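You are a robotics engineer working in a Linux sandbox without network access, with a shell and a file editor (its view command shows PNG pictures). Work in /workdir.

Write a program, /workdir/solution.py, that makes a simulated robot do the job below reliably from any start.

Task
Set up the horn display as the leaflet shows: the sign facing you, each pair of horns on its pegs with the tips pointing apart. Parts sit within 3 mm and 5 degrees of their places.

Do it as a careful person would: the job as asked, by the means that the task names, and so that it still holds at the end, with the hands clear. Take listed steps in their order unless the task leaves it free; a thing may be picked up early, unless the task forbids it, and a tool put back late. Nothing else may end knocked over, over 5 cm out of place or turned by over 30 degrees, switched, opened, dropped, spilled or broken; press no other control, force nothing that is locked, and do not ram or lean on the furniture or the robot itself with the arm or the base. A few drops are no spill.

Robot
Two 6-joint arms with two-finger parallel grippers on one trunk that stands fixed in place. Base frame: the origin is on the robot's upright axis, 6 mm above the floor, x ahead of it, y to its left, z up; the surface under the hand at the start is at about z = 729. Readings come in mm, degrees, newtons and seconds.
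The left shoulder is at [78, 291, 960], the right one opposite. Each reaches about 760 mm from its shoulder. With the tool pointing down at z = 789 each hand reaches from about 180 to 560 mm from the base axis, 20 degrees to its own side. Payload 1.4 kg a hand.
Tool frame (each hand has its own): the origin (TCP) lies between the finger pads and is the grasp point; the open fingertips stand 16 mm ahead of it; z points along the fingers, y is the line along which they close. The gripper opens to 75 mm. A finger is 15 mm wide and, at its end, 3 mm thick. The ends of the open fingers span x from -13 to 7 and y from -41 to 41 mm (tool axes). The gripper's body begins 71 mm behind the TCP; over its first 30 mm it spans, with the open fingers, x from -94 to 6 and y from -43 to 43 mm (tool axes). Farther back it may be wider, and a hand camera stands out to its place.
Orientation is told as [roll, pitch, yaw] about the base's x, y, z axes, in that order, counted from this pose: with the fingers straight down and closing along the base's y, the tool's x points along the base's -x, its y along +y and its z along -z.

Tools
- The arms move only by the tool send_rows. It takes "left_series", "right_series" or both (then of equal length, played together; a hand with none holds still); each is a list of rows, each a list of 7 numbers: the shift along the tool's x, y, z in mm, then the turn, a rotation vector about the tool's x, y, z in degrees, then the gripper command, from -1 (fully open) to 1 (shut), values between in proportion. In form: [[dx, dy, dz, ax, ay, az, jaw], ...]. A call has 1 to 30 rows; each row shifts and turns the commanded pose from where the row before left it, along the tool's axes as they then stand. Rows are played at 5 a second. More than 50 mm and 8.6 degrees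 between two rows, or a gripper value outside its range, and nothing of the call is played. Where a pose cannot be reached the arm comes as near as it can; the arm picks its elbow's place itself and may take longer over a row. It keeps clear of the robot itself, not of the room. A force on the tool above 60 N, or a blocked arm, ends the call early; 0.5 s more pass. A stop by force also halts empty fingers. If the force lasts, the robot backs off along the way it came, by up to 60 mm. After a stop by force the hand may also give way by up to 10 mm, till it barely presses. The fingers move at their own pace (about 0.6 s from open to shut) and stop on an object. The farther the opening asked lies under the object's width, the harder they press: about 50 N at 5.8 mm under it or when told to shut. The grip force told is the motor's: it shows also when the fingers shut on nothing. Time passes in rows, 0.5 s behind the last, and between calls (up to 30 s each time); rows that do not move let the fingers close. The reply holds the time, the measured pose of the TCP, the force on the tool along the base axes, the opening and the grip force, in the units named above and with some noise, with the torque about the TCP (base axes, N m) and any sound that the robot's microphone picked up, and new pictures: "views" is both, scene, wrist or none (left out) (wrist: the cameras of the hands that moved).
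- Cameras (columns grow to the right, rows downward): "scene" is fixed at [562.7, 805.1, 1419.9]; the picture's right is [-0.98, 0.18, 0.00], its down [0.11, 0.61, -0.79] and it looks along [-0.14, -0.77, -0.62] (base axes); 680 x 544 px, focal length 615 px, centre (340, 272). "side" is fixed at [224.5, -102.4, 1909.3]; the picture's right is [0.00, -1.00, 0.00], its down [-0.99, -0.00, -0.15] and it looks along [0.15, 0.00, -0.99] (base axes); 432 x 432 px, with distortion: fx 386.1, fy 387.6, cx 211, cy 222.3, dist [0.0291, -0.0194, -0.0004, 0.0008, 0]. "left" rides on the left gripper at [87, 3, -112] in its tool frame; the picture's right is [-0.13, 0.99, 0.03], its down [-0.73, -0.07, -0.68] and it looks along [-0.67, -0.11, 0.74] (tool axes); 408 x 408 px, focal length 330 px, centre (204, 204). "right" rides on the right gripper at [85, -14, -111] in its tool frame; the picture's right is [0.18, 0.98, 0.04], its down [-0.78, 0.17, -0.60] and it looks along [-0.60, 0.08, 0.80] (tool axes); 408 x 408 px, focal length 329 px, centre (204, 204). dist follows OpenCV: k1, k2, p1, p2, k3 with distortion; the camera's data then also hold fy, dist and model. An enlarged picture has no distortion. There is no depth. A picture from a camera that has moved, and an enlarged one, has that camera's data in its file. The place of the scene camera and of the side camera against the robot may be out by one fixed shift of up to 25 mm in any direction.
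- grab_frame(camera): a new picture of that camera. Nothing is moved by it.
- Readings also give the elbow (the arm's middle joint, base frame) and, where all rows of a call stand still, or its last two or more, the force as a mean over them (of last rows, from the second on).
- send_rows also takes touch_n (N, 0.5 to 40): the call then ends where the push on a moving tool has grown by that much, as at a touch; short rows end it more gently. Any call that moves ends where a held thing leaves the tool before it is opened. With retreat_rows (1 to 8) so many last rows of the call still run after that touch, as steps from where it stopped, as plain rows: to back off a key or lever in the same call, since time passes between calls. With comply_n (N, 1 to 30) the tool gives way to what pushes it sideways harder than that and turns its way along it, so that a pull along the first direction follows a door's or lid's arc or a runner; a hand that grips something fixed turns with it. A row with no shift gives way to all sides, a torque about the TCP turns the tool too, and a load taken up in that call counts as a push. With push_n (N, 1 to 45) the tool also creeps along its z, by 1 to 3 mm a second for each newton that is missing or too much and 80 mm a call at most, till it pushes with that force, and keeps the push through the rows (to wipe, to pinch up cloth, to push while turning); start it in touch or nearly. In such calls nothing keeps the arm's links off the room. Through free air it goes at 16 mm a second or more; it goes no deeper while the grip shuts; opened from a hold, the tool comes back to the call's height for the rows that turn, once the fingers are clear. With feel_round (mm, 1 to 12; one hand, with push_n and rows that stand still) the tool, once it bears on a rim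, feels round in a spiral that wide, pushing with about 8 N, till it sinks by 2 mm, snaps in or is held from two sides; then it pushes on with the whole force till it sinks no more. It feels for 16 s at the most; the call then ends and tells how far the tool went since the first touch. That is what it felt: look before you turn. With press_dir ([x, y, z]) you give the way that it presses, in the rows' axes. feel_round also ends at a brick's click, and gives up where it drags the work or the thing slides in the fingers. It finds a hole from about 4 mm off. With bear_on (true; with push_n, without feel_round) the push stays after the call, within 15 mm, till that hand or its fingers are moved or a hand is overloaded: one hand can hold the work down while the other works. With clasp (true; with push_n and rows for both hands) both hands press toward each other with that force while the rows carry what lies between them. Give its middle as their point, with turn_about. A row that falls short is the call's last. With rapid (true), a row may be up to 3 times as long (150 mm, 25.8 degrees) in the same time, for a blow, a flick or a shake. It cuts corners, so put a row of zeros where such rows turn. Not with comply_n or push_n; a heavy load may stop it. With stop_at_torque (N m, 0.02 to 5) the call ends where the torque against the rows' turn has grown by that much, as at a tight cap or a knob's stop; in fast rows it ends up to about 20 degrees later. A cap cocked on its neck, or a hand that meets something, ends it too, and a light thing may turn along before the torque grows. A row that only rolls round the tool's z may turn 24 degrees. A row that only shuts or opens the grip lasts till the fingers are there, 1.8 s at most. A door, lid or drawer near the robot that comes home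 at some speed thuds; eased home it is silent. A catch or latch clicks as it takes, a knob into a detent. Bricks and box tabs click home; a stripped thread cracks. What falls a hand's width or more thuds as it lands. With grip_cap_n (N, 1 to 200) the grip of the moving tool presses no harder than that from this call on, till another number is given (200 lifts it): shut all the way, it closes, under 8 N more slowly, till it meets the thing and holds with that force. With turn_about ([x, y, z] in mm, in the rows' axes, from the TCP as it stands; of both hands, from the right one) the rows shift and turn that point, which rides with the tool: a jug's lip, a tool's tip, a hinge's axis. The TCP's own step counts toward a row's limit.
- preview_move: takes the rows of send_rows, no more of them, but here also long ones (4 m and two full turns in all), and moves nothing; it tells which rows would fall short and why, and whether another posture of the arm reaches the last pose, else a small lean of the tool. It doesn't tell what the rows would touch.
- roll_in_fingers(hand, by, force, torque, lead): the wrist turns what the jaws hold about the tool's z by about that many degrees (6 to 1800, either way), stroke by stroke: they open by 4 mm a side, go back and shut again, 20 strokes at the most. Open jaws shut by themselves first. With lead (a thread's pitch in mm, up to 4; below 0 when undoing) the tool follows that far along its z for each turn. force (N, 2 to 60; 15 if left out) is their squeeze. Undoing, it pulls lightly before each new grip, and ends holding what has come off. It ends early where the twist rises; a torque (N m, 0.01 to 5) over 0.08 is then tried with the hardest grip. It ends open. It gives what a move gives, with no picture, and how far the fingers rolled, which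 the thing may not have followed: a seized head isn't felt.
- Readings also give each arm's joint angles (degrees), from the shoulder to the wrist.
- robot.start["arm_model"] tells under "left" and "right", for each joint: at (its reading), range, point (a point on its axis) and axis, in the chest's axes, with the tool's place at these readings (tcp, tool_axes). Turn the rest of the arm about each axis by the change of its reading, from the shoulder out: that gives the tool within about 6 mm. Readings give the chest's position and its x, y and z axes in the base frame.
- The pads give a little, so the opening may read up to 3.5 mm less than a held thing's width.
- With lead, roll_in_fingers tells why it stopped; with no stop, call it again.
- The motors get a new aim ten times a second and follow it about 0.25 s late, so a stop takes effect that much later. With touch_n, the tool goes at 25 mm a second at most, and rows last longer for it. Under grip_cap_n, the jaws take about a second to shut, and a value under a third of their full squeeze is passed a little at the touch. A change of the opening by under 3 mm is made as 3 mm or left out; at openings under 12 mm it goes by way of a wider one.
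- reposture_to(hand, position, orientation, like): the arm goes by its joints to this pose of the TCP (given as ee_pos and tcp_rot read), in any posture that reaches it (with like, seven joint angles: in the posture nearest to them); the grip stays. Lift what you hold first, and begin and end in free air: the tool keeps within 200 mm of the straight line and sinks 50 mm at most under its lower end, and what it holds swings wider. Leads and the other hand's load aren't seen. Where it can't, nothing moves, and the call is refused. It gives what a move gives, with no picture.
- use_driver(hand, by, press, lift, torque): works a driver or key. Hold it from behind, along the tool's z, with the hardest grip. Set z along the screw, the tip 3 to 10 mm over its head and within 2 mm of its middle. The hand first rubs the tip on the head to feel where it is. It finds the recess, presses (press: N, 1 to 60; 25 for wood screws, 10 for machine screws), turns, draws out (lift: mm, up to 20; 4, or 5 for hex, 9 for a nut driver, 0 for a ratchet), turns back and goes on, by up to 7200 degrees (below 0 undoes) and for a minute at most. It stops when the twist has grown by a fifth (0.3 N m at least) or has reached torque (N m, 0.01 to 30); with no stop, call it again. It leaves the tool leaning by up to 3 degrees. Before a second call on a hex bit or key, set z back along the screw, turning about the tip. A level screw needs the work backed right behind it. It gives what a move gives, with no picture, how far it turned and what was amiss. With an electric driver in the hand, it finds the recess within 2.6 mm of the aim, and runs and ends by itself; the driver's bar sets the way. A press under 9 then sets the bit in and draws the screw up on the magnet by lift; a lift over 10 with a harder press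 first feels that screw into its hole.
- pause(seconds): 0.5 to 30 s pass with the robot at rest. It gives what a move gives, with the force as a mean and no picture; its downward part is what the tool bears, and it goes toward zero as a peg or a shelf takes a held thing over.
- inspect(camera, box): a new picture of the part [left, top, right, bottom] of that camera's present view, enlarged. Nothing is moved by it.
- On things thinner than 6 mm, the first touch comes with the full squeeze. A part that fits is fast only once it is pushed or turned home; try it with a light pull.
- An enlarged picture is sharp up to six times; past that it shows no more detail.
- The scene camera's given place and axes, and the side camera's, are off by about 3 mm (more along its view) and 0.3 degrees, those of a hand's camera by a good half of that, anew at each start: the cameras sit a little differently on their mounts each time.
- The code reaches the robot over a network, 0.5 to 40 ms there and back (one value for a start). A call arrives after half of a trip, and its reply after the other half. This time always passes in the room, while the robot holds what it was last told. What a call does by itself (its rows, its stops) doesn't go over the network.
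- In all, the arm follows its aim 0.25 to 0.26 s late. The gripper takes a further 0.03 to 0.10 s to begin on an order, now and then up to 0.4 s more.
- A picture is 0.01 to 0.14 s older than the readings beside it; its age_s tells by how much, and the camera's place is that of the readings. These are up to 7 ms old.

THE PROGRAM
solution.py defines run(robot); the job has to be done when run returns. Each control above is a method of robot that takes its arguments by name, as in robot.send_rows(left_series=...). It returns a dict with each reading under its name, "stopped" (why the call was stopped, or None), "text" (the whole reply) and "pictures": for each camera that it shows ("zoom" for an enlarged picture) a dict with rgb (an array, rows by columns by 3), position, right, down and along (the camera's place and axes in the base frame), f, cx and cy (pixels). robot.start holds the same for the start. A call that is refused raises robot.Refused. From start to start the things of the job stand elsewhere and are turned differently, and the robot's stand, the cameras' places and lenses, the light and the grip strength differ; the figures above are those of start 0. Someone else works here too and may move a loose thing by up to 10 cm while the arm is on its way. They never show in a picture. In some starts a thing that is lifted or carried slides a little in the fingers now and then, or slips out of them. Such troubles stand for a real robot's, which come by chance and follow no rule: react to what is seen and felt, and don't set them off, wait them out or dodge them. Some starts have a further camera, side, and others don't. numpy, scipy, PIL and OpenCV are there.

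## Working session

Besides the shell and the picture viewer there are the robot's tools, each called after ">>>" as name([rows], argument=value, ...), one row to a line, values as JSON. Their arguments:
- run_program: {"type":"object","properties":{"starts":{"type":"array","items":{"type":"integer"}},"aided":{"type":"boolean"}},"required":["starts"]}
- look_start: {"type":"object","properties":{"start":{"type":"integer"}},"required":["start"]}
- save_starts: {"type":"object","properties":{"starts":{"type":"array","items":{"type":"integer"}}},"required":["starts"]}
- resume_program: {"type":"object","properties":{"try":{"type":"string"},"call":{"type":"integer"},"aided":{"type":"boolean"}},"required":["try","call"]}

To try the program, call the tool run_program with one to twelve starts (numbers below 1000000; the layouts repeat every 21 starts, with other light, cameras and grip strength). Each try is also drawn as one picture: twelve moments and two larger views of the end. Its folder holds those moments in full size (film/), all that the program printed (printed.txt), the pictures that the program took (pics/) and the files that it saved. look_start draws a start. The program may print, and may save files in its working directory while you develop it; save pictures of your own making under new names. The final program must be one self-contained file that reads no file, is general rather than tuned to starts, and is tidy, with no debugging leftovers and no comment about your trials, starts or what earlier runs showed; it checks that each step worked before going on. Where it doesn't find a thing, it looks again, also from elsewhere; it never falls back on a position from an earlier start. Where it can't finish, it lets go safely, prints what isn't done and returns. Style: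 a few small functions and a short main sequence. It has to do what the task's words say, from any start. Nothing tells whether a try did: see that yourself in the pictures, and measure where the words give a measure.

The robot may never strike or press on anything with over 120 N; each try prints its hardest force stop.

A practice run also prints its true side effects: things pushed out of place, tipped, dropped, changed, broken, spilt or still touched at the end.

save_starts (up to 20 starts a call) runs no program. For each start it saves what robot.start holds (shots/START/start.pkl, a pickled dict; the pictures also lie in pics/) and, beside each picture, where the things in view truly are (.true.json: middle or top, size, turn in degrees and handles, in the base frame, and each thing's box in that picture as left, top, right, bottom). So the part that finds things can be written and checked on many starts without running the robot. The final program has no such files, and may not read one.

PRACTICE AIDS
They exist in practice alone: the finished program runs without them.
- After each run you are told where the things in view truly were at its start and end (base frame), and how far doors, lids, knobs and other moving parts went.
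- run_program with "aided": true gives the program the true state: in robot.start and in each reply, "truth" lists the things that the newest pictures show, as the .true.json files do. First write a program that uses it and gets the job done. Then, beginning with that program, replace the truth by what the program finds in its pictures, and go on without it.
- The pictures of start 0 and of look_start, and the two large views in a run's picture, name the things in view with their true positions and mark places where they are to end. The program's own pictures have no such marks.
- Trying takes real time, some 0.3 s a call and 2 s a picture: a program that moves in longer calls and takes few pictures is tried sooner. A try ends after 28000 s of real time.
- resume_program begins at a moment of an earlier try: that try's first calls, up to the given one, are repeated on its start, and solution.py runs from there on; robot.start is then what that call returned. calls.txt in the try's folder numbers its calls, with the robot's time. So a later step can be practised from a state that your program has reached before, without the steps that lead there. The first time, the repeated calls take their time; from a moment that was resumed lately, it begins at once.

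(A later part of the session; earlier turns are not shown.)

View /workdir/tmp/m.png

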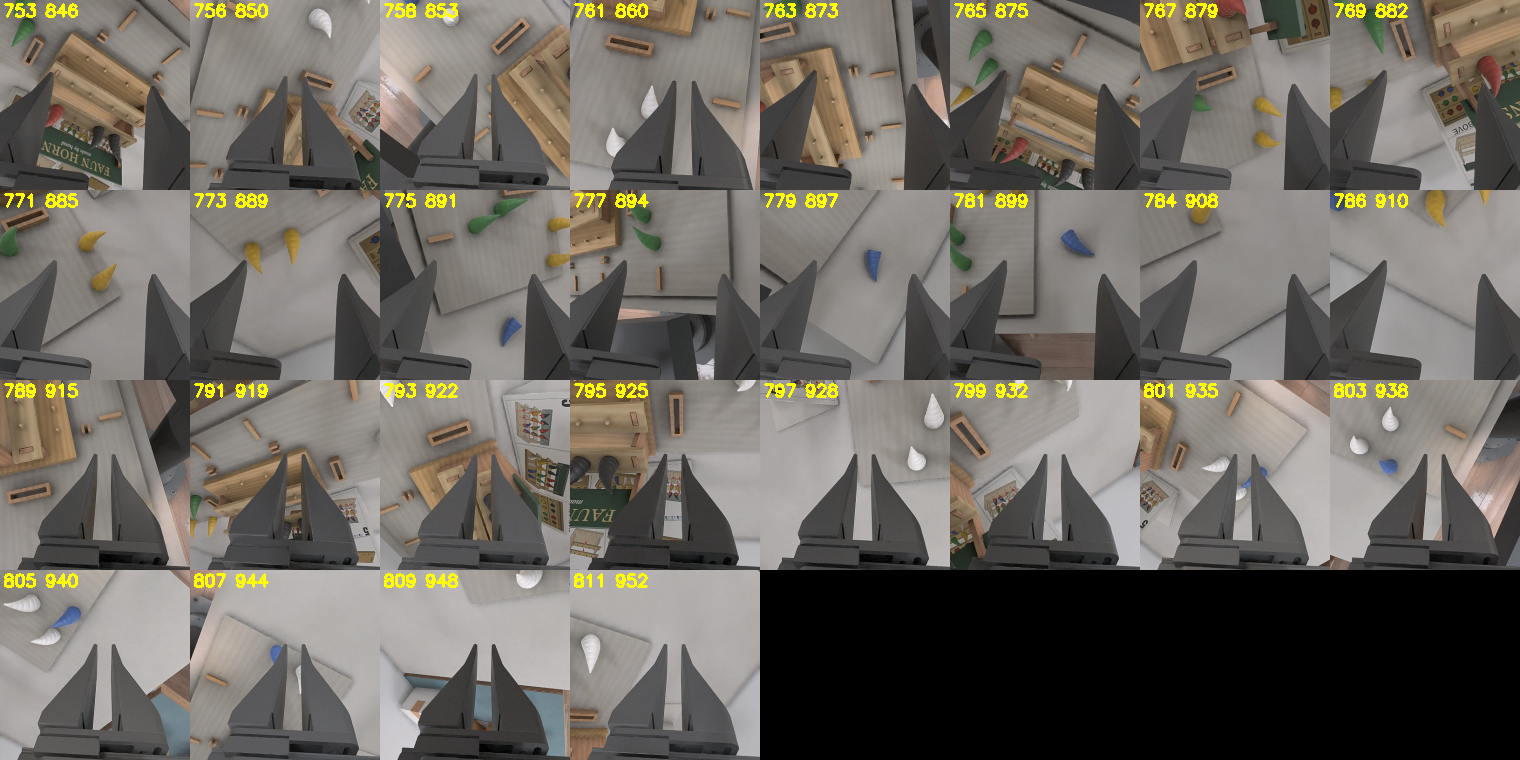

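```bash
cd /workdir && cmp solution.py tmp/solution_037.py && echo same && wc -l solution.py && python3 -m py_compile solution.py && echo compiles && grep -nE "open\(|imwrite|imread|pickle|np\.save|np\.load|truth|\.save\(" solution.py; grep -nE "^(import|from) " solution.py; grep -n "print(" solution.py; grep -niE "#.*(start [0-9]|trial|earlier run|debug|TODO)" solution.py; tail -70 solution.py
```

```text
same
2596 solution.py
compiles
8:import collections
9:import contextlib
10:import functools
11:import itertools
13:import cv2
14:import numpy as np
15:from scipy import ndimage, optimize
16:from scipy.interpolate import CubicSpline
17:from scipy.spatial import ConvexHull
18:from scipy.spatial.transform import Rotation
1484:    print(f"Not found: {missing} of the {kind} parts.")
2537:                print(f"At the {place.name}: {trouble}.")
2582:    print(f"Not done: {', '.join(missing)}." if missing else "The display is set up.")
2593:        print(f"Giving up: {trouble}.")
    thing, patience = None, 12
    while patience > 0 and not occupant(cell, place):
        patience -= 1
        with contextlib.suppress(Trouble):
            thing, move = choose(cell, place, thing)
            if not thing:
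                break
            try:
                carry_out(cell, thing, move)
            except Trouble as trouble:
                print(f"At the {place.name}: {trouble}.")
                patience -= 0 if move.arm else 3
                recover(cell, thing)
    put_away(cell)


def put_away(cell):
    """Set down on the bench whatever a hand still holds."""
    for arm in cell.arms * 3:
        if arm.held:
            thing, grips = arm.held, grip_list([inv(arm.held.T)], [arm.opening], [0])
            stances = [poses for poses, _ in stances_of(thing.kind, thing.shape)]
            stances.append(resting(thing.shape, thing.world[None, :3, :3]))
            move = cheapest(dearer(plan_set_down(cell, thing, arm, grips, arm, grips, poses), 9 * rank)
                            for rank, poses in enumerate(stances))
            with contextlib.suppress(Trouble):
                carry_out(cell, thing, move)


def check_horns(cell, wanted):
    """Measure the mounted horns once more; those that are out of place count as loose again."""
    for side in (1, -1):
        filled = [(occupant(cell, place), place) for place in wanted
                  if place.kind == "horn" and side * place.poses[0, 1, 3] > 0 and occupant(cell, place)]
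        for (horn, place), share in zip(filled, audit(cell, [horn for horn, _ in filled]) if filled else []):
            if share < 0.48 or not sits(horn, cell.base.T @ place.poses, 3.1):
                cell.mounted.remove(horn)
            else:
                horn.T = cell.base.T @ place.poses[0]


def assemble(cell, wanted):
    """Fill the places in their order, then check the horns and mend what is amiss."""
    for _ in range(3):
        for place in wanted:
            fill(cell, place)
            if place.kind != "horn" and not occupant(cell, place):
                break
        check_horns(cell, wanted)
        if all(occupant(cell, place) for place in wanted):
            return


def report(cell, wanted):
    missing = [place.name for place in wanted if not occupant(cell, place)] if wanted else ["the whole display"]
    print(f"Not done: {', '.join(missing)}." if missing else "The display is set up.")


def run(robot):
    """Survey the bench, assemble the display, clear the hands, and tell what is not done."""
    cell, wanted = Cell(robot), []
    try:
        colours = survey(cell)
        wanted = places(cell, colours)
        assemble(cell, wanted)
    except (Trouble, robot.Refused) as trouble:
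        print(f"Giving up: {trouble}.")
    put_away(cell)
    rest_both(cell)
    report(cell, wanted)
```

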